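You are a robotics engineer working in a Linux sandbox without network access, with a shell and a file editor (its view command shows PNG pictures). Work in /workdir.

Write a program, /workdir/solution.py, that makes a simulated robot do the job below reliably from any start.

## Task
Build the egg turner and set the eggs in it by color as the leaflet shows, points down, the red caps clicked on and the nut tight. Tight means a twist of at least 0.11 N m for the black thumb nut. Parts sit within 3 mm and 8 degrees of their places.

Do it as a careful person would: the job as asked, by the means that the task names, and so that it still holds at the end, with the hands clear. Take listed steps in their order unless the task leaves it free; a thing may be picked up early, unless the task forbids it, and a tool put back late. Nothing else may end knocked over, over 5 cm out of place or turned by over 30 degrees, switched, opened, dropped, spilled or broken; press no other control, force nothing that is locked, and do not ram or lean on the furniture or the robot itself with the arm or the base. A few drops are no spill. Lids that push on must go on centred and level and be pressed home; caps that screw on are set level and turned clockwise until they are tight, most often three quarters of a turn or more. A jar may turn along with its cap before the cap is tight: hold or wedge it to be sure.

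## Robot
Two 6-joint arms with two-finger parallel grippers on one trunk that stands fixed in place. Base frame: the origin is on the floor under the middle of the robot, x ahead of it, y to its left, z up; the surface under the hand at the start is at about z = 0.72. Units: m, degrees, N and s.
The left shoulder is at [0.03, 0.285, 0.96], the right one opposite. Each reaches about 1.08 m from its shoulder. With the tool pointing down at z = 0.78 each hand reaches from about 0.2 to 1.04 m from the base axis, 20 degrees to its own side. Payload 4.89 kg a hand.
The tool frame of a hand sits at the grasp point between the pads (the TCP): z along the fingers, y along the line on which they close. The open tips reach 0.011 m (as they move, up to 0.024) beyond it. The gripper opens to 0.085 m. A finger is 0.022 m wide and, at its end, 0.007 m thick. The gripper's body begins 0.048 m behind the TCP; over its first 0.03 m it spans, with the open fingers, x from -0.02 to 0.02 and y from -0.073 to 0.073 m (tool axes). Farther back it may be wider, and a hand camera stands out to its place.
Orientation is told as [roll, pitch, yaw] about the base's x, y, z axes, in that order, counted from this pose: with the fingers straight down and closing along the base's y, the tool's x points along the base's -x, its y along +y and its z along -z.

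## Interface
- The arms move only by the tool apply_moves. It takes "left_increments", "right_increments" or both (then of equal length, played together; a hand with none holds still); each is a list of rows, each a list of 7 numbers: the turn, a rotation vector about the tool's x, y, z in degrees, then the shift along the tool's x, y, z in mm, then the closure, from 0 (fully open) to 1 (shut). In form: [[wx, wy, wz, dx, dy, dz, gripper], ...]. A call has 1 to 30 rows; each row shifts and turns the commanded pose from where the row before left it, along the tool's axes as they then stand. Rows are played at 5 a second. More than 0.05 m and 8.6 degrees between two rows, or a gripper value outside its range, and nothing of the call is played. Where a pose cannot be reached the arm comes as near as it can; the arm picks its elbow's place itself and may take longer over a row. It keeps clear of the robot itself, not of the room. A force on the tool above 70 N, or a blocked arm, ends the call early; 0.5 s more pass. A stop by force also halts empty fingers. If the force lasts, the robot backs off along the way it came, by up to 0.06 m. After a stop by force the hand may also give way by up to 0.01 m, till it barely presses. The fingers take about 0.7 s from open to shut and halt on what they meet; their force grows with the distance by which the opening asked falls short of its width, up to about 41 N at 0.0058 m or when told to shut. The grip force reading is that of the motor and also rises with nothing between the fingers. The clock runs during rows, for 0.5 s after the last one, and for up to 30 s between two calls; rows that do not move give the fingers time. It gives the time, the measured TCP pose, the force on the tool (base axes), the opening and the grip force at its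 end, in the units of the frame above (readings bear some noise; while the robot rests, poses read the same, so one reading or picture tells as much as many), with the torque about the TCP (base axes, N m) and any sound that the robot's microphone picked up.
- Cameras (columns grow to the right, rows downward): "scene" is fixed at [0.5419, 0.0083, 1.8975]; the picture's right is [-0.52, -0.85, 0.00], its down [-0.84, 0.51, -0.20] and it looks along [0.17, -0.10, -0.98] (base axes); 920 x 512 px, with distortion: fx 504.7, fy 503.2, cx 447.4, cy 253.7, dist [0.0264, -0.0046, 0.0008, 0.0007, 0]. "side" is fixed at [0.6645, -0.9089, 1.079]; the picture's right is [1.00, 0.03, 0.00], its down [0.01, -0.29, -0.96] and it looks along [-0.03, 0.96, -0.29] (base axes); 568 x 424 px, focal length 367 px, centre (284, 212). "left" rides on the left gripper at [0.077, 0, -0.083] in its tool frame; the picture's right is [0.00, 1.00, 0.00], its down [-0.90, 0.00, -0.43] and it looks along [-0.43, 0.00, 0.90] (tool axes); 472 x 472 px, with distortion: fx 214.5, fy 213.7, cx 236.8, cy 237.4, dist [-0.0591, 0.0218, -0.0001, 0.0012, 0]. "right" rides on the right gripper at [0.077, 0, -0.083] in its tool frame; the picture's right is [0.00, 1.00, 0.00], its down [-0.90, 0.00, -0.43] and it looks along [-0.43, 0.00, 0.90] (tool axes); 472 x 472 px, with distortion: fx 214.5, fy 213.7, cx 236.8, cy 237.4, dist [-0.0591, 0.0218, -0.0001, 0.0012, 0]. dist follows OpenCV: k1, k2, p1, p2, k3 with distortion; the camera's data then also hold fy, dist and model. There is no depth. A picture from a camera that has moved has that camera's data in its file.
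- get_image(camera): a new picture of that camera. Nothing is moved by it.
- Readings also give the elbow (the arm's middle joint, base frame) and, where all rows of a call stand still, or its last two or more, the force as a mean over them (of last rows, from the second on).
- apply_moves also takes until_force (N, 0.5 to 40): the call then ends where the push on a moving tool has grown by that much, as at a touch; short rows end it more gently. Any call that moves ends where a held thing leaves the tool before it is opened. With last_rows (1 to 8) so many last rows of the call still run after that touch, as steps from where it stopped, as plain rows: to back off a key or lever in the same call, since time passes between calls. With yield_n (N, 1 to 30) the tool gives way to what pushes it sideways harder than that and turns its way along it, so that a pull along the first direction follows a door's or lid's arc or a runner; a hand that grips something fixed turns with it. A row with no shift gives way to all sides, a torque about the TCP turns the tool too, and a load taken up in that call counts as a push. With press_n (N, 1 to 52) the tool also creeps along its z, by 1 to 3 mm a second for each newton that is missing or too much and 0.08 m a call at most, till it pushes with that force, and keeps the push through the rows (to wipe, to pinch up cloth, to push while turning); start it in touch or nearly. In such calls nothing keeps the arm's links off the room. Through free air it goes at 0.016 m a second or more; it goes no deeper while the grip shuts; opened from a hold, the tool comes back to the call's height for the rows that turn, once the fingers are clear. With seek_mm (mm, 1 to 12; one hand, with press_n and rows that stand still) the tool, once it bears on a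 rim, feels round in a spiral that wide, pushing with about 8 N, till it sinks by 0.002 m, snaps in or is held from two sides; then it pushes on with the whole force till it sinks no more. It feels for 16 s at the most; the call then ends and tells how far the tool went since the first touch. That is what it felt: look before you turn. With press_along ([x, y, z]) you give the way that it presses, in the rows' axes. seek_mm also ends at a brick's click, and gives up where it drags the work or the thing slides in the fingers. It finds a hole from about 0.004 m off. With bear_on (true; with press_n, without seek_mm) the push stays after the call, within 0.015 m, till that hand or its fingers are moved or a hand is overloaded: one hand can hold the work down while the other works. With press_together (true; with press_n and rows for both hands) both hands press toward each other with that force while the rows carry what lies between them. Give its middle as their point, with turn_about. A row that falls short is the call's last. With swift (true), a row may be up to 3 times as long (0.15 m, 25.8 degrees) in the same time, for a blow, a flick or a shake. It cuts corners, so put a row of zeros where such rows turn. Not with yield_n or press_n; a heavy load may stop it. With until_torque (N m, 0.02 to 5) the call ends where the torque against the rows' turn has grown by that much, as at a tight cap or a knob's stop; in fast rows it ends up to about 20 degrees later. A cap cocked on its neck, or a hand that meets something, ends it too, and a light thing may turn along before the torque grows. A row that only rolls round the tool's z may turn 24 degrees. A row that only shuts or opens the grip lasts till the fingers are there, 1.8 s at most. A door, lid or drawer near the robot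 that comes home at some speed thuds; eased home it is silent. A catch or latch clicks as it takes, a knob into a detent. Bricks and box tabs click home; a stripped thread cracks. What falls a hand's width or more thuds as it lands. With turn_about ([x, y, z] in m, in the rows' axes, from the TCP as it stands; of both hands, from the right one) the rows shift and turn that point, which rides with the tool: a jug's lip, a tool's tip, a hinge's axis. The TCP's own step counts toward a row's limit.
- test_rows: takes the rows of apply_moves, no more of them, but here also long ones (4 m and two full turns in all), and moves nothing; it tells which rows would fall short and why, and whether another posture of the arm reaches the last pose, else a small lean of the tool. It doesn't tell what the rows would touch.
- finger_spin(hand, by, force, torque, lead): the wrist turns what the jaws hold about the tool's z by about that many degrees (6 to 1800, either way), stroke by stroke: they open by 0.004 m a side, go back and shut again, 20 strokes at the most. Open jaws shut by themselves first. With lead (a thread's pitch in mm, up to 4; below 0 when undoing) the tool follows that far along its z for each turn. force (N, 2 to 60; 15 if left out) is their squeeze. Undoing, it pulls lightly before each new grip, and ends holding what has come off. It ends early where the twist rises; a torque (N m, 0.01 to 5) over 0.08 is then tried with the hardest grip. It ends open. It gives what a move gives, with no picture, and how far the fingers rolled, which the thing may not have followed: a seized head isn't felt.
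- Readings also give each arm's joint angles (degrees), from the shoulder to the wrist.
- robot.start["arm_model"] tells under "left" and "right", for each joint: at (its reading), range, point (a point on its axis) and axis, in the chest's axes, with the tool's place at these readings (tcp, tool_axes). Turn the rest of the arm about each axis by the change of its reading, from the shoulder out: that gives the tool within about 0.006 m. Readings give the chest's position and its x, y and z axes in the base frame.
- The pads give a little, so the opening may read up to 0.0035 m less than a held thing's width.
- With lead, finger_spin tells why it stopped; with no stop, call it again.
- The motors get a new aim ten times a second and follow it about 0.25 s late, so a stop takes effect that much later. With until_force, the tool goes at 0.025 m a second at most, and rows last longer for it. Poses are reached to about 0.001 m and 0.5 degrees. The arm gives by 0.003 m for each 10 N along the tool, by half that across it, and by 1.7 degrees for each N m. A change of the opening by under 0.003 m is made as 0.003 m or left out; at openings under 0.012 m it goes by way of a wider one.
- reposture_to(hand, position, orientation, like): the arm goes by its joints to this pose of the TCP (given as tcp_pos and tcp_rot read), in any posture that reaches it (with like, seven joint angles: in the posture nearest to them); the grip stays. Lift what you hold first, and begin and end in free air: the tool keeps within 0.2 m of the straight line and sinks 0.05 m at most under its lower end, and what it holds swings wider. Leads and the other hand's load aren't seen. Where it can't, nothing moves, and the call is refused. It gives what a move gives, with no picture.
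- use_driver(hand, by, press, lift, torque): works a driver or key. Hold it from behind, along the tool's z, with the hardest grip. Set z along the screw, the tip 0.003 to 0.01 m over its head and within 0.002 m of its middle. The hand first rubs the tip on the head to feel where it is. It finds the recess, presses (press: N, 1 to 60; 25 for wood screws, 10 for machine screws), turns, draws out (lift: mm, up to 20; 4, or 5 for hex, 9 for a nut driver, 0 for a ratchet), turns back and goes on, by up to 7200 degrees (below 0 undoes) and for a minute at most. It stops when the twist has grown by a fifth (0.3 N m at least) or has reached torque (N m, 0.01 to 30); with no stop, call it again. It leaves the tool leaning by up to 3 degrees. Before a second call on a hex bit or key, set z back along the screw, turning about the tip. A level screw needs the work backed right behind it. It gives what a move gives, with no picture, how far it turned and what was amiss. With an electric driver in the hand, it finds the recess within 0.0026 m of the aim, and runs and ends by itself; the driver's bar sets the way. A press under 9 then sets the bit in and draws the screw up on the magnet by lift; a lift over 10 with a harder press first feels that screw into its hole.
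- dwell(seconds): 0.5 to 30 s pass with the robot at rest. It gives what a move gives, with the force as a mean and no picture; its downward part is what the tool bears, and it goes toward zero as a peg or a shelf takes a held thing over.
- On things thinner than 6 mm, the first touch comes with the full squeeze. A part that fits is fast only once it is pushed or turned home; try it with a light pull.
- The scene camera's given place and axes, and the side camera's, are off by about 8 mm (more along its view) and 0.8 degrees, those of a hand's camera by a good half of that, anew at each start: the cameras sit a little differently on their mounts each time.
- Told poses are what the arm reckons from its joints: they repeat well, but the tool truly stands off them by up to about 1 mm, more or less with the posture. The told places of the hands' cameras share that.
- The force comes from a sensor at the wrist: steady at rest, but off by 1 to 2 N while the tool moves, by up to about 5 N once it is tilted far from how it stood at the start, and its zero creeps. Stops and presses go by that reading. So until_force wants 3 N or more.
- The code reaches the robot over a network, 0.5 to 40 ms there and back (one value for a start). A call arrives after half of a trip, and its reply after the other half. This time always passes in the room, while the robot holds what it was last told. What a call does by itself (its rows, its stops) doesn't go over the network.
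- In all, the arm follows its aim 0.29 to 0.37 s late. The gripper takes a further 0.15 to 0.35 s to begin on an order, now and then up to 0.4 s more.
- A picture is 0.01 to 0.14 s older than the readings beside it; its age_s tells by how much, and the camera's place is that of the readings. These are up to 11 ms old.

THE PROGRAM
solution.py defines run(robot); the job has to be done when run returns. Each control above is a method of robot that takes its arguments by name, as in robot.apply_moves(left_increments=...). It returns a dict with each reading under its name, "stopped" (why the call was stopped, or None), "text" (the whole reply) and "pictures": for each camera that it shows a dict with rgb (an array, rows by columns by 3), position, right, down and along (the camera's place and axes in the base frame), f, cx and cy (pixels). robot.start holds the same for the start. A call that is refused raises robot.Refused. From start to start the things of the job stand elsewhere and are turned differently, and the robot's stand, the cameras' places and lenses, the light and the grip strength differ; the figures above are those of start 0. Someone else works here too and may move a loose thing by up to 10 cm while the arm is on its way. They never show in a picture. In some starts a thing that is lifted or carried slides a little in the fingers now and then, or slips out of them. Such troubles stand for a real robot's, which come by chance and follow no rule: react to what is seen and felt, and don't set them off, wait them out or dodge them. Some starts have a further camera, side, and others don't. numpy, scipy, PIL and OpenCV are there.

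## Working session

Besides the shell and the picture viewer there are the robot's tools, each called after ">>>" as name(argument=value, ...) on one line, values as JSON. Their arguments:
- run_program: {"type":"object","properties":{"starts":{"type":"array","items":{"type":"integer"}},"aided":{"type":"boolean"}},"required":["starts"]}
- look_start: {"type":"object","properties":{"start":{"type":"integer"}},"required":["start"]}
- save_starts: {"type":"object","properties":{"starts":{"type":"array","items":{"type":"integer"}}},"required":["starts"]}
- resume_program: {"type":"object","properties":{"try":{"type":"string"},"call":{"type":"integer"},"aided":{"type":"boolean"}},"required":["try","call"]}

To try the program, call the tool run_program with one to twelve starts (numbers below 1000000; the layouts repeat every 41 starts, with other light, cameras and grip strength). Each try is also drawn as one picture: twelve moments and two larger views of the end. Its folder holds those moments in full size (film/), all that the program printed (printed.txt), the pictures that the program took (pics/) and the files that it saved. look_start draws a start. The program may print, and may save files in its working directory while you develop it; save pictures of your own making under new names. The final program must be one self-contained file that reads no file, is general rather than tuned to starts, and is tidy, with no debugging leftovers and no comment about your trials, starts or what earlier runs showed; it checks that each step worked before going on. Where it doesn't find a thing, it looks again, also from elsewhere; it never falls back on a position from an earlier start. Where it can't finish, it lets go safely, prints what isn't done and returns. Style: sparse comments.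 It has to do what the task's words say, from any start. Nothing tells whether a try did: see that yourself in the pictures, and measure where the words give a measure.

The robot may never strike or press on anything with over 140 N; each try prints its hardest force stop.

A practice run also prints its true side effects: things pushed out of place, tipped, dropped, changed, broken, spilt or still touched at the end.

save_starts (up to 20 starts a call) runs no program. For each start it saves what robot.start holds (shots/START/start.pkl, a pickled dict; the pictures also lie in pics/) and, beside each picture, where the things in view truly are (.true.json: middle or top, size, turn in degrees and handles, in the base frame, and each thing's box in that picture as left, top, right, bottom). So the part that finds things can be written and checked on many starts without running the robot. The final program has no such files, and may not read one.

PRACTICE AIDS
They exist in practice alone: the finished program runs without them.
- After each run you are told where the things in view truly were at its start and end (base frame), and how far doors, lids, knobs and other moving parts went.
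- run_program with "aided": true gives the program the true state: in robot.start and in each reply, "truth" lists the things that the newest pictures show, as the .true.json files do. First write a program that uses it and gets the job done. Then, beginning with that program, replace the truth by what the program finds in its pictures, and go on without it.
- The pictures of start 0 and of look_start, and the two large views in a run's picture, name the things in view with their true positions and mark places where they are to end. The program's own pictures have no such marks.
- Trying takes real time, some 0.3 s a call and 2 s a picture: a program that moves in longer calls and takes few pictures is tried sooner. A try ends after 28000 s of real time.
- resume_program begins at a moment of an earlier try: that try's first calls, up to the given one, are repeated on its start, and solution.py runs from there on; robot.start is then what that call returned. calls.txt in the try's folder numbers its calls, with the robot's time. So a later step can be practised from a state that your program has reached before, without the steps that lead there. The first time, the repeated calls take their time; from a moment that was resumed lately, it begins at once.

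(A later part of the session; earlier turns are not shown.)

```bash
cd /workdir; sed -n 80,112p src/b_models.py; sed -n 1,50p src/c_vision.py; cat src/d_arm.py
```

```text
                                + [Tube(24, (8, 24), pose((x, y, 0)), bore=18) for x, y in CUPS], step=3.0), "board", 180)
CRADLE = Kind("cradle", cradle_shape(), "yellow", 180, [X * 110.7, X * -110.7], [X * 43, X * -43, X * 137, X * -137], 45.1)
MOTOR = Kind("motor", Shape([Box((-19.5, 19.5), (-14.4, 14.4), (0, 51.7)), Tube(11, (51.7, 57.6), rims=(57.6,)),
                             Tube(3, (57.6, STUD_TOP), rims=(STUD_TOP,))], step=1.5),
             "black", 180, [X * 90, Y * 90], steel=51.8)
BAR = Kind("link bar", Shape([Box((-114, 114), (-7, 7), (0, 7)), Box((-20, 20), (-3, 3), (7, 22))],
                             [circle((x, 0, 7), 3.75, 1.2) for x in (-105, -35, 35, 105)]), "navy", 180, [X * 90])
CAP = Kind("cap", Shape([Tube(7.8, (0, 12.5)), Tube(4.8, (12.5, 15.6), rims=(15.6,))], [circle((0, 0, 0), 3, 1.0)], step=1.0),
           "red", 0, [Y * 90, Y * 180])
NUT = Kind("thumb nut", Shape([Tube(12.8, (0, 12.2)), Tube(11.8, (12.2, 13.6), bore=3, rims=(13.6,))], step=1.0),
           "black", 0, [Y * 90])
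EGGS = [Kind(colour + " egg", EGG_SHAPE, colour, 0, [Y * 90]) for colour in EGG_ORDER]


class Thing:
    def __init__(self, kind, at):
        self.kind, self.shape, self.at = kind, kind.shape, at
        self.base, self.seat, self.lost, self.misses = None, None, False, 0

    @property
    def middle(self):
        return apply(self.at, self.shape.centre)

    @property
    def lean(self):
        return angle(self.at[:3, 2], Z)

    @property
    def points(self):
        return apply(self.at, self.shape.few)

    def distance(self, P):
        return self.shape.distance(apply(inv(self.at), P))


# ---------------------------------------------------------------- pictures

MOUNT = pose((77, 0, -83), Rotation.from_euler("xyz", [-25.5, 0, 90], degrees=True).as_matrix())

# Against the table's wood: log red/green, log blue/green, their spread, and the range of log brightness.
TINTS = {"wood": (0.02, -0.02, 0.14, -1.6, 0.8), "grey": (-0.33, 0.48, 0.15, -3.0, 2.0),
         "blue": (-0.68, 0.62, 0.14, -0.3, 2.0), "navy": (-0.9, 1.2, 0.2, -2.2, -0.3),
         "red": (0.9, 0.25, 0.22, -2.4, 0.0), "board": (0.25, 0.27, 0.15, -2.6, -1.1),
         "yellow": (-0.03, -0.75, 0.22, -1.2, 1.2)}


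class Camera:
    """What is known of one hand's camera: how it truly sits on its mount and how it shows the wood."""

    def __init__(self):
        self.fix, self.wood = np.eye(4), np.array([0.4, -0.54])


class View:
    def __init__(self, picture, camera, opening):
        self.image = np.asarray(picture["rgb"]).astype(np.float32)
        self.size = np.array(self.image.shape[1::-1])
        axes = np.array([picture["right"], picture["down"], picture["along"]], float).T
        self.told = pose(1000 * np.array(picture["position"]), Rotation.from_matrix(axes).as_matrix())
        self.f = np.array([picture["f"], picture.get("fy", picture["f"])], float)
        self.c = np.array([picture["cx"], picture["cy"]], float) - 0.5
        self.dist = np.array(picture.get("dist", np.zeros(5)), float)
        self.camera, self.opening = camera, opening
        self.tool = self.told @ inv(MOUNT)
        self.tints, self.maps, self.depths = self.against_wood(), {}, {}

    @property
    def at(self):
        return self.told @ self.camera.fix

    @property
    def eye(self):
        return self.at[:3, 3]

    def against_wood(self):
        logs = np.log(cv2.GaussianBlur(self.image, (0, 0), 0.7) + 4)
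        tints = np.dstack([logs[..., 0] - logs[..., 1], logs[..., 2] - logs[..., 1], logs[..., 1]])
        some = tints[::3, ::3].reshape(-1, 3)
        wood = np.r_[self.camera.wood, np.percentile(some[:, 2], 90) - 0.9]
        for reach in (0.3, 0.2, 0.12):
            near = (norm(some[:, :2] - wood[:2]) < reach) & (some[:, 2] > 3.2)
            if near.mean() > 0.02:
                wood = np.median(some[near], 0)


# ---------------------------------------------------------------- arms

DOWN = np.diag([-1.0, 1.0, -1.0])
UPPER_ARM, FOREARM, WRIST_OFFSET, WRIST_LINK, HAND = 425.0, 392.0, 134.0, 100.0, 242.0


def hand_pose(p, yaw=0.0, pitch=0.0):
    """Pitch leans the hand about its closing axis; above zero the camera's side goes down."""
    return pose(p, turn(Z * yaw) @ turn(Y * -pitch) @ DOWN)


def backed(T, by):
    """A tool pose moved up as steeply as the plane between its jaws allows."""
    return shifted(T, unit(Z - T[2, 1] * T[:3, 1]) * by)


class Arm:
    """Joints stick a little short of their aim, so moves are counted from between the pose asked and the one reached."""

    def __init__(self, robot, side):
        self.robot, self.side = robot, side
        self.sign = 1 if side == "left" else -1
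        base = robot.start["arm_model"][side]["point"][0]
        self.shoulder = 1000 * (np.array(base) + robot.start["chest position"])
        self.camera, self.bias, self.miss, self.closure = Camera(), np.zeros(6), np.zeros(6), 0.0
        self.held, self.hold, self.gripped, self.heard = None, None, 0.0, ""
        self.read(robot.start)

    def read(self, reply):
        R = Rotation.from_euler("xyz", reply[self.side + "_tcp_rot"], degrees=True).as_matrix() @ DOWN
        self.reply, self.reading = reply, pose(1000 * np.array(reply[self.side + "_tcp_pos"]), R)
        self.opening = 1000 * reply[self.side + "_opening"]
        self.heard += str(reply.get("heard") or "")
        if self.held:
            self.held.at = self.now @ self.hold

    @property
    def now(self):
        return moved(self.reading, self.bias)

    def look(self):
        """Takes a picture; its camera's place also trims the readings of the tool's pose."""
        view = View(self.robot.get_image(camera=self.side)["pictures"][self.side], self.camera, self.opening)
        self.bias = difference(view.tool, self.reading)
        if self.held:
            self.held.at = self.now @ self.hold
        return view

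    def solve(self, T):
        """Inverse kinematics: the reach left over, the wrist's roll, the arm's azimuth and its joints' places."""
        z = T[:3, 2]
        wrist = T[:3, 3] - HAND * z - self.shoulder
        azimuth = np.arctan2(wrist[1], wrist[0]) + self.sign * np.arcsin(WRIST_OFFSET / max(norm(wrist[:2]), 150))
        out, across = np.array([[np.cos(azimuth), np.sin(azimuth), 0], [-np.sin(azimuth), np.cos(azimuth), 0]])
        link = unit(np.cross(z, across))
        end = wrist - WRIST_LINK * link
        span = np.hypot(end @ out, end[2])
        roll = -np.degrees(np.arctan2(link @ T[:3, 1], -link @ T[:3, 0]))
        slack = min(UPPER_ARM + FOREARM - span, span - 220, 300 * (0.85 - abs(z @ across)))
        lift = np.arctan2(end[2], end @ out) + np.arccos(
            np.clip((span ** 2 + UPPER_ARM ** 2 - FOREARM ** 2) / (2 * span * UPPER_ARM), -1, 1))
        elbow = UPPER_ARM * (np.cos(lift) * out + np.sin(lift) * Z)
        joints = self.shoulder + np.array([wrist, end, end + self.sign * WRIST_OFFSET * across, elbow])
        return slack, roll, np.degrees(azimuth), joints

    def reaches(self, T, slack=2.0):
        left, roll = self.solve(T)[:2]
        return left >= slack and abs(roll) <= 171

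    def within_reach(self, T, slack=3.0):
        for _ in range(4):
            left = self.solve(T)[0]
            if left >= slack - 0.3 or norm(T[:2, 3] - self.shoulder[:2]) < 600:
                break
            T = shifted(T, unit((self.shoulder - T[:3, 3]) * (1, 1, 0)) * (slack - left))
        return T

    def coordinates(self, T):
        """Place, lean and yaw of a pose, the yaw counted the way the wrist can turn."""
        lean = swing(-Z, T[:3, 2])
        yaw = yaw_of(turn(-lean) @ T[:3, :3] @ DOWN)
        _, roll, azimuth, _ = self.solve(T)
        return np.r_[T[:3, 3], lean[:2], azimuth + roll + wrap(yaw - azimuth - roll)]

    @staticmethod
    def pose_at(c):
        return pose(c[:3], turn([c[3], c[4], 0]) @ turn(Z * c[5]) @ DOWN)

    def between(self, A, B, step=45.0, spin=8.0):
        a, b = self.coordinates(A), self.coordinates(B)
        count = int(np.ceil(max(norm((b - a)[:3]) / step, (norm((b - a)[3:5]) + abs((b - a)[5])) / spin, 1e-6)))
        return [self.within_reach(self.pose_at(a + (b - a) * k / count), 0.5) for k in range(1, count)] + [B]

    def rows(self, poses):
        out, last = [], moved(self.now, 0.7 * self.miss)
        for T in poses:
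            step = inv(last) @ T
            w = turn_of(step[:3, :3])
            parts = int(np.ceil(max(norm(step[:3, 3]) / 49.5, norm(w) / 8.5, 1e-6)))
            for k in range(parts):
                shift = turn(w * k / parts).T @ step[:3, 3] / parts
                out.append([*np.round(np.r_[w / parts, shift], 5).tolist(), self.closure])
            last = T
        return out

    def still(self, count):
        return [[0, 0, 0, 0, 0, 0, self.closure]] * count

    def note(self, reply, asked=None):
        self.read(reply)
        reached = asked is not None and not reply["stopped"] and within(asked, self.now, 3, 1.2)
        self.miss = difference(asked, self.now) if reached else np.zeros(6)

    def play(self, poses, partner=None, **options):
        """Moves through the poses; partner is the other arm with its poses. Gives why it stopped, if it did."""
        paths = dict([(self, poses)] + ([partner] if partner else []))
        plans = {arm: arm.rows(path) for arm, path in paths.items()}
        count = max(map(len, plans.values())) + 1
        for start in range(0, count, 30):
            batch = {arm.side + "_increments": (rows + arm.still(count))[start:min(count, start + 30)]
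                     for arm, rows in plans.items()}
            reply = self.robot.apply_moves(**batch, **options)
            for arm, path in paths.items():
                arm.note(reply, path[-1])
            if reply["stopped"]:
                break
        return reply["stopped"]

    def go(self, T, step=45.0, **options):
        return self.play(self.between(self.now, T, step), **options)

    def rise(self, height):
        """Goes up; open jaws keep to their plane so as not to brush what lies between them."""
        return self.play([self.within_reach((raised if self.held else backed)(self.now, h), 1.0)
                          for h in np.linspace(0, height, int(height / 30) + 2)[1:]])

    def shape_jaws(self, opening):
        self.closure = float(np.clip(1 - opening / OPEN, 0, 1))

    def jaws(self, opening):
        self.shape_jaws(opening)
        asked = moved(self.now, self.miss)
        self.note(self.robot.apply_moves(**{self.side + "_increments": self.still(1)}), asked)

    def press(self, force, rows, **options):
        down = (self.now[:3, :3].T @ -Z).tolist()
        self.note(self.robot.apply_moves(**{self.side + "_increments": self.still(rows)}, press_n=force,
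                                         press_along=down, **options))

    def spin(self, degrees, torque, pitch):
        """Turns what is between the jaws clockwise and leaves them open. Gives why it stopped, if it did."""
        self.note(self.robot.finger_spin(hand=self.side, by=degrees, force=15, torque=torque, lead=pitch))
        self.shape_jaws(self.opening)
        return self.reply["stopped"] or ""
```

```bash
cd /workdir; cat src/f_plan.py
```

```text
# ---------------------------------------------------------------- planning

SAG = 8.0
BULK = Shape([Box((-17, 17), (-17, 17), (-34, 4), MOUNT), Box((-64, -36), (-16, 16), (-122, -84)),
              Tube(42, (-140, -120)), Tube(48, (-200, -170))], step=8.0).points


@functools.lru_cache(None)
def hand_points(opening):
    """Points on the pads' edges and on the rest of the hand."""
    h, d = opening / 2, finger_drop(opening)
    pads = Shape([Box((-11, 11), (s * h, s * (h + 7.5)), (d - 26.5, d + 11)) for s in (1, -1)], step=4.0).points
    corners = np.array(list(itertools.product((-11, 11), (-h - 7.5, -h, h, h + 7.5), (d + 11,))))
    backs = [(x, s * (h + 8 + 0.36 * up), d + 11 - up) for x in (-9, 0, 9) for s in (1, -1) for up in (3, 7, 11, 15)]
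    rest = gripper_shape(opening).points
    return np.vstack([pads, corners, backs]), np.vstack([rest[rest[:, 2] < d - 5.9][::2], BULK])


def gap_to(P, things, most):
    """The least distance from the points to the things, if under most."""
    lo, hi = P.min(0), P.max(0)
    for thing in things:
        middle = thing.middle
        if norm(middle - np.clip(middle, lo, hi)) < thing.shape.radius + most:
            local = apply(inv(thing.at), P)
            near = ((local > thing.shape.lo - most) & (local < thing.shape.hi + most)).all(1)
            if near.any():
                most = min(most, thing.shape.distance(local[near]).min())
    return most


def hand_gap(arm, T, opening, things, most=12.0, load=None):
    """How near the hand, its wrist and its load come to the things and the table."""
    pads, rest = (apply(T, P) for P in hand_points(round(opening)))
    joints = arm.solve(T)[3][:3]
    if pads[:, 2].min() < TABLE - 1:
        return -1.0
    gap = min(most, rest[:, 2].min() - TABLE, joints[:, 2].min() - TABLE - 70)
    gap = gap_to(joints, things, gap + 70) - 70
    return gap_to(np.vstack([pads, rest] + ([] if load is None else [apply(T, load)])), things, gap)


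class Pinch:
    """A way to take a thing: the middle of the grip and the closing direction (None: any across its axis) in the
    thing's axes, its width, how far the tips should pass the middle, the height on it that they stay above, and how
    far the pads stand aside."""

    def __init__(self, middle, across, width, bite, floor, cost=0.0, aside=0.0):
        self.middle, self.across, self.width = np.array(middle, float), across, width
        self.bite, self.floor, self.cost, self.aside = bite, floor, cost, aside


PINCHES = {CRADLE: [Pinch((0, 0, 4), Y, 14, 3, 1.2), Pinch((0, 0, 4), Z, 8, 3, 0)],
           BAR: [Pinch((0, 0, 15), Y, 6, 7, 9.2)] + [Pinch((0, 0, z), X, 40, 5, 9.2, cost=z - 5) for z in (15, 20)]
           + [Pinch((x, 0, 4), Y, 14, 3, 1.2, cost=6) for x in (-66, 66)],
           MOTOR: [Pinch((0, 0, 40), Y, 30, 14, 22), Pinch((0, 0, 40), X, 40, 14, 22)],
           CAP: [Pinch((0, 0, 8), None, 16, 5, 2.5)], NUT: [Pinch((0, 0, 7), None, 26, 5, 2.2)],
           **{kind: [Pinch((0, 0, 0), None, 43, 9, -28)] for kind in EGGS}}

# Good enough to get a thing out of an awkward place, but not to fit it.
MAKESHIFTS = {CRADLE: [Pinch((s * RING_X, 0, 4), Y, 46, 3, 1.2, cost=8) for s in (1, -1)]
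              + [Pinch((s * LINK_X, 0, z), Y, 18, 8, 9, cost=10) for s in (1, -1) for z in (20, 36)]
              + [Pinch((s * RING_X, y, 4), Z, 8, 3, 0, cost=10) for s in (1, -1) for y in (20, -20)],
              BAR: [Pinch((x, 0, 3.5), Y, 14, 3, 1, cost=10) for x in (-95, -40, 40, 95)]
              + [Pinch((x, 0, 3.5), Z, 7, 4, 0, cost=8) for x in (-85, -50, 50, 85)],
              MOTOR: [Pinch((0, 0, z), way, width, 7, 2, cost=6) for z in (12, 26, 44) for way, width in ((Y, 30), (X, 40))]
              + [Pinch((0, 0, 70), None, 6, 5, 59, cost=12)],
              CAP: [Pinch((0, 0, 8), None, 16, bite, 2.5, cost=8, aside=x) for x, bite in ((7.5, 3), (-7.5, 3), (0, -2))],
              NUT: [Pinch((0, 0, 7), None, 26, bite, 2.2, cost=8, aside=x) for x, bite in ((7.5, 3), (-7.5, 3), (0, -1))],
              **{kind: [Pinch((0, 0, 0), Z, 57, 9, -28, cost=20)]
                 + [Pinch((0, 0, 0), None, 43, bite, -28, cost=cost, aside=x)
                    for x, bite, cost in ((6, 6, 12), (-6, 6, 12), (0, 3, 12), (0, -2.5, 24))] for kind in EGGS}}


def closing_directions(thing, pinch):
    R = thing.at[:3, :3]
    if pinch.across is not None:
        ways = [R @ pinch.across]
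    elif thing.lean < 20 or thing.lean > 160:
        ways = [unit(np.cross(turn(Z * yaw) @ X, R[:, 2])) for yaw in range(0, 180, 15)]
    else:
        level = unit(np.cross(Z, R[:, 2]))
        ways = [turn(R[:, 2] * roll) @ level for roll in ((0, 15, -15, 30, -30) if thing.shape.round else (0,))]
    return [s * way for way in ways if abs(way[2]) < thing.kind.slant for s in (1, -1)]


def grasps(thing, fitting):
    """Tool poses in which the jaws can close on the thing, each with its pinch and a cost."""
    pitches = (0, 4, -4, 8, -8, 13, -13, 19, -19, 26, -26) if thing.lean < 20 else range(-60, 43, 6)
    for pinch in PINCHES[thing.kind] + ([] if fitting else MAKESHIFTS.get(thing.kind, [])):
        tip = finger_drop(pinch.width) + 11
        corners = np.array(list(itertools.product((-11, 11), (-pinch.width / 2 - 7.5, pinch.width / 2 + 7.5), (tip,))))
        for y, pitch in itertools.product(closing_directions(thing, pinch), pitches):
            z = turn(y * -pitch) @ unit(y * y[2] - Z)
            R = np.array([np.cross(y, z), y, z]).T
            middle, back = apply(thing.at, pinch.middle) + pinch.aside * R[:, 0], tip - pinch.bite
            for up, floor in ((Z, TABLE + 1.2), (thing.at[:3, 2], thing.at[:3, 2] @ thing.at[:3, 3] + pinch.floor)):
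                if z @ up < -0.2:
                    back = max(back, (floor - ((middle + corners @ R.T) @ up).min()) / -(z @ up))
            if back <= tip - min(pinch.bite, 5 if thing.shape.round else -4.5):
                yield pose(middle - back * z, R), pinch, pinch.cost + angle(z, -Z) / 6


def hold_of(T, thing):
    """How a thing lies in the tool's axes. A round one is spun so that its y points along the tool's y, or its x."""
    hold = inv(T) @ thing.at
    x, y = hold[int(abs(hold[1, 2]) < 0.7), :2]
    return hold if thing.kind.period else hold @ flat(0, 0, 0, np.degrees(np.arctan2(-x, y)))


class Goal:
    """Where a thing is to go: seats to choose from, on a base or in the room, and the height of the first touch."""

    fitted = False

    def __init__(self, base, seats, entry, steepest=70.0):
        self.base, self.seats, self.entry, self.steepest = base, seats, entry, steepest

    def pose(self, index):
        return self.base.at @ self.seats[index] if self.base else self.seats[index]


class Plan:
    def __init__(self, cost, arm, thing, pinch, grasp, opening):
        self.cost, self.arm, self.thing, self.pinch, self.grasp, self.opening = cost, arm, thing, pinch, grasp, opening


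def reach_cost(arm, T, lift=30.0):
    """None if the arm can't come down on T from above, else a cost that grows near the end of its reach."""
    (slack, roll, _, joints), above = arm.solve(T), arm.solve(raised(T, lift))[0]
    near_body = any(x < (290 if arm.sign * y < -90 else 225) for x, y, _ in joints[:3])
    if min(slack, above) < 1.5 or abs(roll) > 168 or near_body:
        return None
    return max(0.0, 14 - min(slack, above)) / 3 + max(0.0, abs(roll) - 100) / 50


def column_gap(arm, T, opening, things, most, height):
    gap = most
    for h in np.arange(0, height, 12.0):
        gap = hand_gap(arm, backed(T, h), opening, things, gap)
        if gap < 0:
            break
    return gap


def best_place(arm, thing, hold, goal, width, things, roll=0.0, limit=np.inf):
    """The cheapest of the goal's poses for a thing held in that way: its cost, its index and the opening to let go."""
    options, best = [], (limit, None, None)
    for index in range(len(goal.seats)):
        T = goal.pose(index) @ inv(hold)
        lean = angle(T[:3, 2], -Z)
        cost = reach_cost(arm, T, goal.entry + 5) if lean <= goal.steepest and abs(T[2, 1]) < thing.kind.slant else None
        if cost is not None:
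            options.append((cost + lean / 6 + abs(arm.solve(T)[1] - roll) / 70, index, T))
    for cost, index, T in sorted(options, key=lambda option: option[0]):
        if cost >= best[0]:
            break
        for extra, spare in ((0.0, 12), (1.0, 7)):
            gap = column_gap(arm, T, width + spare, things, 4.0, 50)
            if gap > 0.8 and cost + extra + (4 - gap) < best[0]:
                best = cost + extra + (4 - gap), index, width + spare
            if gap > 3:
                break
    return best


def best_plan(arms, candidates, goal, scene, limit=60.0):
    """The cheapest way for one of the arms to bring one of the things to the goal. Arms maps each to a cost."""
    options, best = [], None
    for thing in candidates:
        for (T, pinch, cost), arm in itertools.product(grasps(thing, goal.fitted), arms):
            reach = reach_cost(arm, T)
            if reach is not None:
                roll = arm.solve(T)[1]
                cost += reach + arms[arm] + abs(roll - arm.solve(arm.now)[1]) / 70 + norm(T[:3, 3] - arm.now[:3, 3]) / 400
                cost += 5 * sum(within(T, blocked, 14, degrees) for blocked in scene.blocked for degrees in (15, np.inf))
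                lean = abs(angle(T[:3, 2], -thing.at[:3, 2]) - angle(goal.seats[0][:3, 2], Z))
                if lean <= goal.steepest + 1:
                    options.append((cost + lean / 6, cost, arm, thing, pinch, T, roll))
    hopeless = set()
    for least, cost, arm, thing, pinch, T, roll in sorted(options, key=lambda option: option[0]):
        hold = hold_of(T, thing)
        key = (arm, pinch, *np.round(hold[:3, :3] * 40).ravel())
        if least >= limit:
            break
        if key in hopeless:
            continue
        others = scene.besides(thing)
        for extra, spare in ((0.0, 16), (1.5, 9)):
            gap = column_gap(arm, T, pinch.width + spare, others, 7.0, 85)
            total = cost + extra + 0.8 * (7 - gap)
            if gap > 1.2 and hand_gap(arm, T, pinch.width + spare, [thing], 2.0) > 1.0 and total + least - cost < limit:
                place, index, _ = best_place(arm, thing, hold, goal, pinch.width, others, roll, limit - total)
                if index is not None:
                    best, limit = Plan(total + place, arm, thing, pinch, T, pinch.width + spare), total + place
                elif best is None:
                    hopeless.add(key)
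            if gap > 6:
                break
    return best


def can_take(arms, thing, scene):
    others = scene.besides(thing)
    return any(reach_cost(arm, T) is not None and column_gap(arm, T, pinch.width + 9, others, 2.0, 85) > 1.2
               for (T, pinch, _), arm in itertools.product(grasps(thing, False), arms))


def free_cups(scene, egg):
    for board in scene.of(BOARD):
        for xy in CUPS:
            p = np.array([*xy, EGG_IN_CUP])
            if gap_to(apply(board.at, [p]), scene.besides(egg, board), 25.0) >= 25:
                yield board, p


@functools.lru_cache(None)
def leaning_in_cup(lean):
    """The pose of an egg that leans so in a cup, from that of an upright one: as low as the rim lets it."""
    rim, R = circle((0, 0, 24 - EGG_IN_CUP), 18, 2.0)[0], turn(Y * lean)
    poses = (pose((x, 0, z), R) for z in np.arange(0, 8, 0.25) for x in sorted(np.arange(-6, 6.1, 0.25), key=abs))
    return next(T for T in poses if EGG_SHAPE.distance(apply(inv(T), rim)).min() > -0.05)


def free_spots(scene, thing, rest, effort, yaws):
    """Goals on clear patches of the table for a thing that rests so and is turned by one of the yaws."""
    points, others = apply(rest, thing.shape.few), scene.besides(thing)
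    corners = apply(rest, [thing.shape.lo, thing.shape.hi])
    grid = [np.array([x, y, TABLE]) for x in range(400, 1000, 35) for y in range(-600, 800, 35)]
    for p in sorted((p for p in grid if scene.on_table(p, 60)), key=effort):
        if gap_to(np.array([p + 10 * Z]), others, 45.0) >= 45:
            seats = [T @ rest for T in (flat(*p, yaw) for yaw in yaws) if gap_to(apply(T, points), others, 20.0) >= 20
                     and all(scene.on_table(q, 25) for q in apply(T, corners))]
            if seats:
                yield Goal(None, seats + [T @ HALF_TURN for T in seats if abs(rest[2, 2]) < 0.9 and not thing.kind.period], 5)


def route(arm, goal, things, lowest=0):
    """Poses from where the hand is to the goal: up, across as low as is clear of the things, and down."""
    start = arm.now
    opening = max(arm.opening, OPEN * (1 - arm.closure))
    load = apply(arm.hold, arm.held.shape.few) if arm.held else None
    ends = min(hand_gap(arm, T, opening, things, 18.0, load) for T in (start, goal))
    best = (-np.inf, None)
    for rise, pull in sorted(itertools.product(range(lowest, 300, 25), (0, 90, 180)), key=lambda o: o[0] + o[1]):
        z = max(start[2, 3], goal[2, 3]) + rise
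        first = start if rise == 0 and start[2, 3] > z - 40 else arm.within_reach(raised(start, z - start[2, 3]))
        last = goal if rise == 0 and goal[2, 3] > z - 150 else arm.within_reach(raised(goal, z - goal[2, 3]))
        fine, path = [], []
        for step, out in ((14.0, fine), (45.0, path)):
            across = arm.between(first, last, step, step / 5.5)
            bow = pull * np.sin(np.pi * np.arange(1, len(across) + 1) / len(across))
            out += [shifted(T, -X * b) for T, b in zip(across, bow)]
        gap = 18.0
        for T in fine + (arm.between(last, goal, 14.0) if last is not goal else []):
            gap = hand_gap(arm, T, opening, things, gap, load)
            if gap <= best[0]:
                break
        if gap > best[0]:
            up = arm.between(start, first) + [first] if first is not start else []
            down = [last] + arm.between(last, goal) if last is not goal else []
            best = gap, up + path + down
            if gap > min(16.0, ends - 0.5) and (gap > 8 or rise >= 50):
                break
    return best[1]


def low_route(arm, goal, scene, cell=11.0):
    """Poses that go round what is tall and keep the load so low that it can't fall far, yet high enough not to
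    catch on anything if it slides in the fingers. None if there is no such way."""
    start, load, middle = arm.now, apply(arm.hold, arm.held.shape.few), apply(arm.hold, arm.held.shape.centre)
    ends = np.array([apply(T, middle)[:2] for T in (start, goal)])
    first, last, things = arm.coordinates(start), arm.coordinates(goal), scene.besides(arm.held)

    def room(T, most):
        return hand_gap(arm, raised(T, 9 - SAG), arm.opening, things, most, load)

    spare = np.array([room(start, 9.0), room(goal, 9.0)])

    @functools.lru_cache(None)
    def lowest(node):
        p = ends[0] + cell * np.array(node)
        far = norm(ends - p)
        R = arm.pose_at(first + (last - first) * far[0] / max(far.sum(), 1e-6))[:3, :3]
        T, wanted = pose(np.r_[p - (R @ middle)[:2], TABLE - (load @ R[2]).min()], R), min(9.0, *(spare + 0.45 * far))
        if not scene.on_table(p, min(70.0, far.min() - 30)) or not arm.reaches(raised(T, 20), min(-2.0, far.min() - 30)):
            return np.inf, T
        height = SAG
        while height < 150 and (gap := room(raised(T, height), wanted)) < wanted - 0.01:
            height += max(wanted - gap, 1.0 + max(0.0, height - 30) / 3)
        return height, raised(T, height)

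    target = tuple(np.round((ends[1] - ends[0]) / cell).astype(int))
    queue, paths = [(0.0, 0.0, ((0, 0),))], {}
    while queue and target not in paths:
        _, cost, path = heapq.heappop(queue)
        if paths.setdefault(path[-1], path) is path:
            for step in itertools.product((-1, 0, 1), repeat=2):
                node = (path[-1][0] + step[0], path[-1][1] + step[1])
                if node not in paths and lowest(node)[0] < 150:
                    new = cost + np.hypot(*step) * (1 + (lowest(node)[0] / 24) ** 2 + max(0.0, lowest(node)[0] - 38))
                    heapq.heappush(queue, (new + norm(np.subtract(node, target)), new, path + (node,)))
    if target not in paths:
        return None
    poses = [start] + [lowest(node)[1] for node in paths[target][1:-1]] + [goal]
    heights = np.array([apply(T, middle)[2] for T in poses])
    poses = [raised(T, by) for T, by in zip(poses, ndimage.maximum_filter1d(heights, 3) - heights)]
    return [T for A, B in zip([start] + poses, poses + [goal]) for T in arm.between(A, B, 15.0, 5.0)]
```

```bash
cd /workdir; sed -n 1,300p src/g_job.py
```

```text
# ---------------------------------------------------------------- the job

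ANY_YAW = range(0, 360, 15)
HOVER = 70.0
EGG_SQUEEZE = 3.0
CAP_PUSH = 50.0
NUT_TWIST, NUT_PITCH = 0.16, 1.0
TRIM = stiffness((1, 1, 0.15, 0.02, 0.02, 0.2))


class Mishap(Exception):
    """Something went wrong that another attempt may mend."""


class Step(Goal):
    """A part and its seat in the frame. Caps and the nut are done only once they are fast as well."""

    fitted = True

    def __init__(self, name, kind, frame, place, yaws, entry, steepest=70.0):
        super().__init__(frame, [flat(*place, yaw) for yaw in yaws], entry, steepest)
        self.name, self.kind, self.thing = name, kind, None
        self.fast, self.checked = kind not in (CAP, NUT), False

    @property
    def done(self):
        return bool(self.thing) and self.fast

    def holds(self, thing):
        if thing.kind is not self.kind or (self.kind is CRADLE and thing.at[:3, 0] @ self.base.at[:3, 0] < 0):
            return False
        above = np.clip(thing.at[2, 3] - self.pose(0)[2, 3], 0, 0 if self.fast else 7.5)
        return alike(self.kind, thing.at, raised(self.pose(0), above), 3, 10 if self.kind in (CAP, NUT) else 5.5)


def leaflet_steps(frame):
    slots = list(enumerate(SLOTS, 1))
    return ([Step(f"cradle {n}", CRADLE, frame, (0, y, CRADLE_SEAT), [0], 42) for n, y in slots]
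            + [Step("motor", MOTOR, frame, (LINK_X, POCKET_Y, MOTOR_SEAT), [90, -90], 14),
               Step("link bar", BAR, frame, (LINK_X, 0, BAR_SEAT), [90, -90], 18)]
            + [Step(f"cap {n}", CAP, frame, (LINK_X, y, BAR_TOP), ANY_YAW, 10) for n, y in slots]
            + [Step("thumb nut", NUT, frame, (LINK_X, POCKET_Y, BAR_TOP), ANY_YAW, 10, steepest=4.5)]
            + [Step(f"{side} {kind.name}", kind, frame, (x, y, CRADLE_SEAT + EGG_IN_RING), ANY_YAW, 14.5)
               for kind, y in zip(EGGS[::-1], SLOTS[::-1]) for side, x in (("back", RING_X), ("front", -RING_X))])


def centred(hold, pinch, kind):
    """How a thing lies in the hand once the jaws have squared and centred it."""
    if pinch.across is not None:
        way = hold[:3, :3] @ pinch.across
        R = turn(swing(way, Y * np.sign(way[1])))
    else:
        R = np.eye(3) if kind in EGGS else turn(swing(hold[:3, 2], hold[:3, 2] * (1, 0, 1)))
    R = R @ hold[:3, :3]
    return pose(apply(hold, pinch.middle) * (1, 0, 1) - R @ pinch.middle, R)


def carried_low(thing):
    """Eggs break if they fall far; the motor and the nut would pass over them and over the open cups."""
    return thing.kind in EGGS or (thing.kind in (MOTOR, NUT) and thing.lean < 20)


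class Job:
    def __init__(self, robot):
        self.robot, self.scene, self.steps = robot, Scene(), []
        self.arms = [Arm(robot, side) for side in ("left", "right")]
        self.active, self.headroom, self.searches, self.just_measured = self.arms[0], 0, collections.Counter(), False

    # ------------------------------------------------------------ getting about

    def park(self, arm):
        goal = hand_pose((420, arm.sign * 680, 1020), arm.sign * 30)
        if norm((arm.now - goal)[:3, 3]) > 40:
            arm.play(route(arm, goal, self.scene.besides(arm.held), self.headroom))

    def travel(self, arm, goal):
        self.active = arm
        self.park(self.arms[arm is self.arms[0]])
        for again in range(2):
            low = arm.held and carried_low(arm.held) and not again and low_route(arm, goal, self.scene)
            stopped = arm.play(low or route(arm, goal, self.scene.besides(arm.held), self.headroom))
            self.check_hold(arm)
            if not stopped or within(arm.now, goal, 10, 5):
                return
            self.headroom = min(self.headroom + 50, 100)
        raise Mishap("the way was blocked")

    def check_hold(self, arm):
        if arm.held and arm.opening < arm.gripped - 1.5:
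            thing, arm.held = arm.held, None
            arm.rise(50)
            self.find_again(thing)
            raise Mishap(f"the {thing.kind.name} slipped out")

    # ------------------------------------------------------------ looking

    def look_from(self, x, left_y, right_y, z):
        paths = [arm.between(arm.now, arm.within_reach(hand_pose((x, y, z)), 20))
                 for arm, y in zip(self.arms, (left_y, right_y))]
        self.arms[0].play(paths[0], (self.arms[1], paths[1]))
        return [arm.look() for arm in self.arms]

    def outlook(self, arm, spot, height, roll, pitch=0.0):
        """A pose from which the arm's camera looks down on a spot, as near to it as is in reach and clear."""
        out = unit((spot - arm.shoulder) * (1, 1, 0))
        load = apply(arm.hold, arm.held.shape.few) if arm.held else None
        aim = hand_pose((*spot[:2], TABLE + 30), np.degrees(np.arctan2(out[1], out[0])) + roll, pitch)
        for back in range(0, 400, 20):
            T = shifted(aim, (height - 30) * aim[:3, 2] / aim[2, 2] - back * out)
            if arm.reaches(T, 10) and hand_gap(arm, T, OPEN, self.scene.besides(arm.held), 20.0, load) > 15:
                break
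        return arm.within_reach(T, 10)

    def inspect(self, spot, height, rolls=(-80, 0, 80), pitch=12.0, arm=None):
        """Pictures of a spot from several sides."""
        holding = [a for a in self.arms if a.held]
        arm = arm or min(holding or self.arms, key=lambda a: norm((self.outlook(a, spot, height, 0)[:3, 3] - spot)[:2])
                         + 50 * (a is not self.active) + norm(spot - a.shoulder) / 20)
        if not arm.held:
            arm.shape_jaws(OPEN)
        views = []
        for roll in rolls[::-1 if arm.solve(arm.now)[1] > 0 else 1]:
            self.travel(arm, self.outlook(arm, spot, height, roll, pitch))
            views.append(arm.look())
        return views

    def measure_frame(self, views):
        """Adds close views of the frame from both hands. False if it isn't the frame after all."""
        x, y, _ = self.scene.frame.middle
        views += self.look_from(x, y + 300, y - 350, 1060)
        for arm in self.arms[::-1]:
            close = self.inspect(self.scene.frame.middle - 10 * X, 195, (-70, 0, 70), 0.0, arm)
            if not self.scene.calibrate(arm.camera, [v for v in views if v.camera is arm.camera] + close):
                arm.camera.fix = np.eye(4)
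                arm.rise(150)
                return False
            views.append(close[1])
        return True

    def survey(self):
        scene, pictures = self.scene, self.robot.start["pictures"]
        views = [View(pictures[arm.side], arm.camera, arm.opening) for arm in self.arms if arm.side in pictures]
        for stand in ((520, 330, -200, 1080), (700, 250, -150, 1120), (600, 600, 100, 1120), (600, 0, -500, 1120)):
            views += self.look_from(*stand)
            if scene.find_frame(views) and self.measure_frame(views) and scene.find_table(views):
                break
        else:
            raise Mishap("the frame wasn't found on the table")
        scene.gather(views)
        self.steps = leaflet_steps(scene.frame)
        self.search(scene.frame.middle)

    def search(self, near):
        """Looks for what is missing, first near a place and then farther and farther from it, twice at most."""
        scene = self.scene
        grid = [np.array([x, y, TABLE]) for x in range(400, 1101, 175) for y in range(-800, 1100, 230)]
        seats = [Thing(s.kind, raised(s.pose(0), h)) for s in self.steps if not s.thing for h in (0, 5)[:2 - s.fast]]
        for spot in [near] + sorted(filter(scene.on_table, grid), key=lambda p: norm(p - near)):
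            earlier = min((self.searches[kind] for kind in scene.missing()), default=2)
            if earlier >= 2:
                return
            views = self.inspect(spot, (200, 150)[earlier])
            for base in [scene.frame] + scene.of(BOARD):
                if norm(base.middle - spot) < 250:
                    scene.follow(base, views)
            scene.gather(views, spot, [t for t in seats if norm(t.middle - spot) < 200])
        self.searches.update(scene.missing())

    def take_bearings(self):
        """Finds out where the frame and the board stand now; either may have been pushed."""
        self.active.rise(max(0.0, TABLE + 170 - self.active.now[2, 3]))
        for base in [self.scene.frame] + self.scene.of(BOARD):
            if not any(self.scene.follow(base, self.inspect(base.middle, height, (-50, 50))) for height in (200, 300)):
                base.lost = base.kind is BOARD
        self.just_measured = True
        self.search(self.scene.frame.middle)

    def find_again(self, thing):
        thing.lost, thing.base, self.searches[thing.kind] = True, None, 0
        self.search(thing.middle)

    def examine(self, egg):
        """Measures from close by how an egg leans. False if it had to be searched for."""
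        views = self.inspect(egg.middle, 120, (-90, -30, 30, 90), 0.0)
        fit = self.scene.match(egg, views, self.scene.covers(views, egg), doubt=4)
        if fit.sharp < 0.6:
            self.find_again(egg)
            return False
        self.scene.move(egg, fit.at)
        return True

    # ------------------------------------------------------------ taking things

    def plan(self, things, goal, arms=None):
        costs = {arm: 4.0 * (arm is not self.active) for arm in arms or self.arms}
        return best_plan(costs, things, goal, self.scene)

    def sight(self, arm, thing):
        """Looks at a thing that is about to be taken. False if it isn't there."""
        prior = stiffness((8, 8, 0.6, 3, 3, 6)) if thing.kind in EGGS else FLAT
        return self.scene.refit(thing, [arm.look()], prior, 6) is not False

    def approach(self, plan, goal):
        """Brings the hand over the thing and plans anew on what it sees there, till the plan stands."""
        arm, thing = plan.arm, plan.thing
        for _ in range(4):
            arm.shape_jaws(plan.opening)
            self.travel(arm, arm.within_reach(backed(plan.grasp, HOVER), 1.0))
            before = thing.at
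            if not self.sight(arm, thing):
                self.find_again(thing)
                if thing.lost or not alike(thing.kind, before, thing.at, 4, 8):
                    raise Mishap(f"the {thing.kind.name} wasn't where it had been")
                self.travel(arm, arm.within_reach(backed(plan.grasp, HOVER), 1.0))
            old, plan = plan, self.plan([thing], goal, [arm])
            if plan is None and alike(thing.kind, before, thing.at, 2, 7):
                old.grasp = shifted(old.grasp, (thing.middle - apply(before, thing.shape.centre)) * (1, 1, 0))
                return old
            if plan is None:
                break
            if within(old.grasp, plan.grasp, 15, 20):
                return plan
        raise Mishap(f"no way to take the {thing.kind.name} showed")

    def pick(self, plan):
        arm, thing, pinch = plan.arm, plan.thing, plan.pinch
        arm.shape_jaws(plan.opening)
        heights = [HOVER - 5, *np.arange(HOVER - 15, -1, -5)]
        arm.play([arm.within_reach(backed(plan.grasp, h), 1.0) for h in heights], until_force=5)
        before, trouble = thing.at, None
        if arm.now[2, 3] - plan.grasp[2, 3] > 3:
            trouble = "the fingers met something over the"
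        elif self.sight(arm, thing) and not alike(thing.kind, before, thing.at, 3, 8):
            trouble = "the hand had to come again for the"
        else:
            arm.jaws(pinch.width - EGG_SQUEEZE if thing.kind in EGGS else 0)
            if abs(arm.opening - pinch.width) > (1.8 if thing.kind in EGGS else 2.2):
                arm.jaws(plan.opening)
                trouble = "the fingers missed the"
        if trouble:
            self.scene.blocked.append(plan.grasp)
            thing.misses += 1
            arm.rise(HOVER)
            self.find_again(thing)
            raise Mishap(f"{trouble} {thing.kind.name}")
        arm.held, arm.hold = thing, centred(hold_of(arm.now, thing), pinch, thing.kind)
        arm.gripped, thing.base, thing.misses = arm.opening, None, 0
        arm.rise(4 if carried_low(thing) else 40)
        self.check_hold(arm)
        self.slid(arm, arm.look())

    def slid(self, arm, view):
        """Whether the thing has slid in the fingers; if so, notes how it lies now."""
        thing, axes = arm.held, arm.now[:3, :3]
        covers = self.scene.covers([view], thing)
        kept = Fit(thing, [view], stiffness((0.3, 0.15, 0.2, 0.1, 0.3, 0.1), axes), 1.5, covers)
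        slides = [(0, 0, 0), (0, 5, 0), (0, 10, 0), (0, 16, 0), (4, 0, 0), (-4, 0, 0), (0, 0, 10), (0, 0, -10)]
        fits = [Fit(Thing(thing.kind, moved(thing.at, np.r_[axes @ (x, 0, z), axes @ Y * roll])), [view],
                    stiffness((1.5, 0.15, 1.5, 0.2, 5, 0.2), axes), 4, covers)
                for x, z, roll in slides[:1 if kept.sharp > 0.7 else None]]
        best = max(fits, key=lambda fit: fit.sharp - 0.01 * norm(fit.thing.middle - thing.middle))
        across = norm(np.cross(best.thing.middle - thing.middle, unit(thing.middle - view.eye)))
        if best.sharp < max(0.45, kept.sharp + 0.12) or (across < 0.7 and within(best.at, thing.at, np.inf, 2.5)):
            return False
        thing.at, arm.hold = best.at, inv(arm.now) @ best.at
        return True

    # ------------------------------------------------------------ putting them down

    def aim(self, arm, seat, height):
        return arm.within_reach(raised(seat, height) @ inv(arm.hold), 0.5)

    def height(self, arm, seat):
        return arm.held.middle[2] - apply(seat, arm.held.shape.centre)[2]

    def line_up(self, arm, goal, index):
        """Looks at the thing in the hand and at its seat, and brings it right over the seat. False if either has
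        moved so far that the way there needs planning again."""
        for _ in range(3):
            before, view = self.aim(arm, goal.pose(index), 0), arm.look()
            self.slid(arm, view)
            if goal.base and self.scene.refit(goal.base, [view], TRIM, 3) is False and not self.just_measured:
                raise Mishap(f"the {goal.base.kind.name} seems to have moved")
            if not within(before, self.aim(arm, goal.pose(index), 0), 6, 4):
                return False
            T = self.aim(arm, goal.pose(index), goal.entry + 3)
            settled = norm((T - arm.now)[:2, 3]) < 1.5 and arm.now[2, 3] - T[2, 3] < SAG
            arm.go(T, 10)
            self.check_hold(arm)
            if settled:
                break
        return True

    def lower(self, arm, seat):
        """Lowers the thing till it bears. Gives its height over the seat."""
        top = self.height(arm, seat)
        deepest = -1.6 if arm.held.kind in EGGS else -3.1
        heights = np.r_[np.arange(top - 3, 5, -3.0), np.arange(min(top - 1, 4.5), deepest, -1.5)]
```

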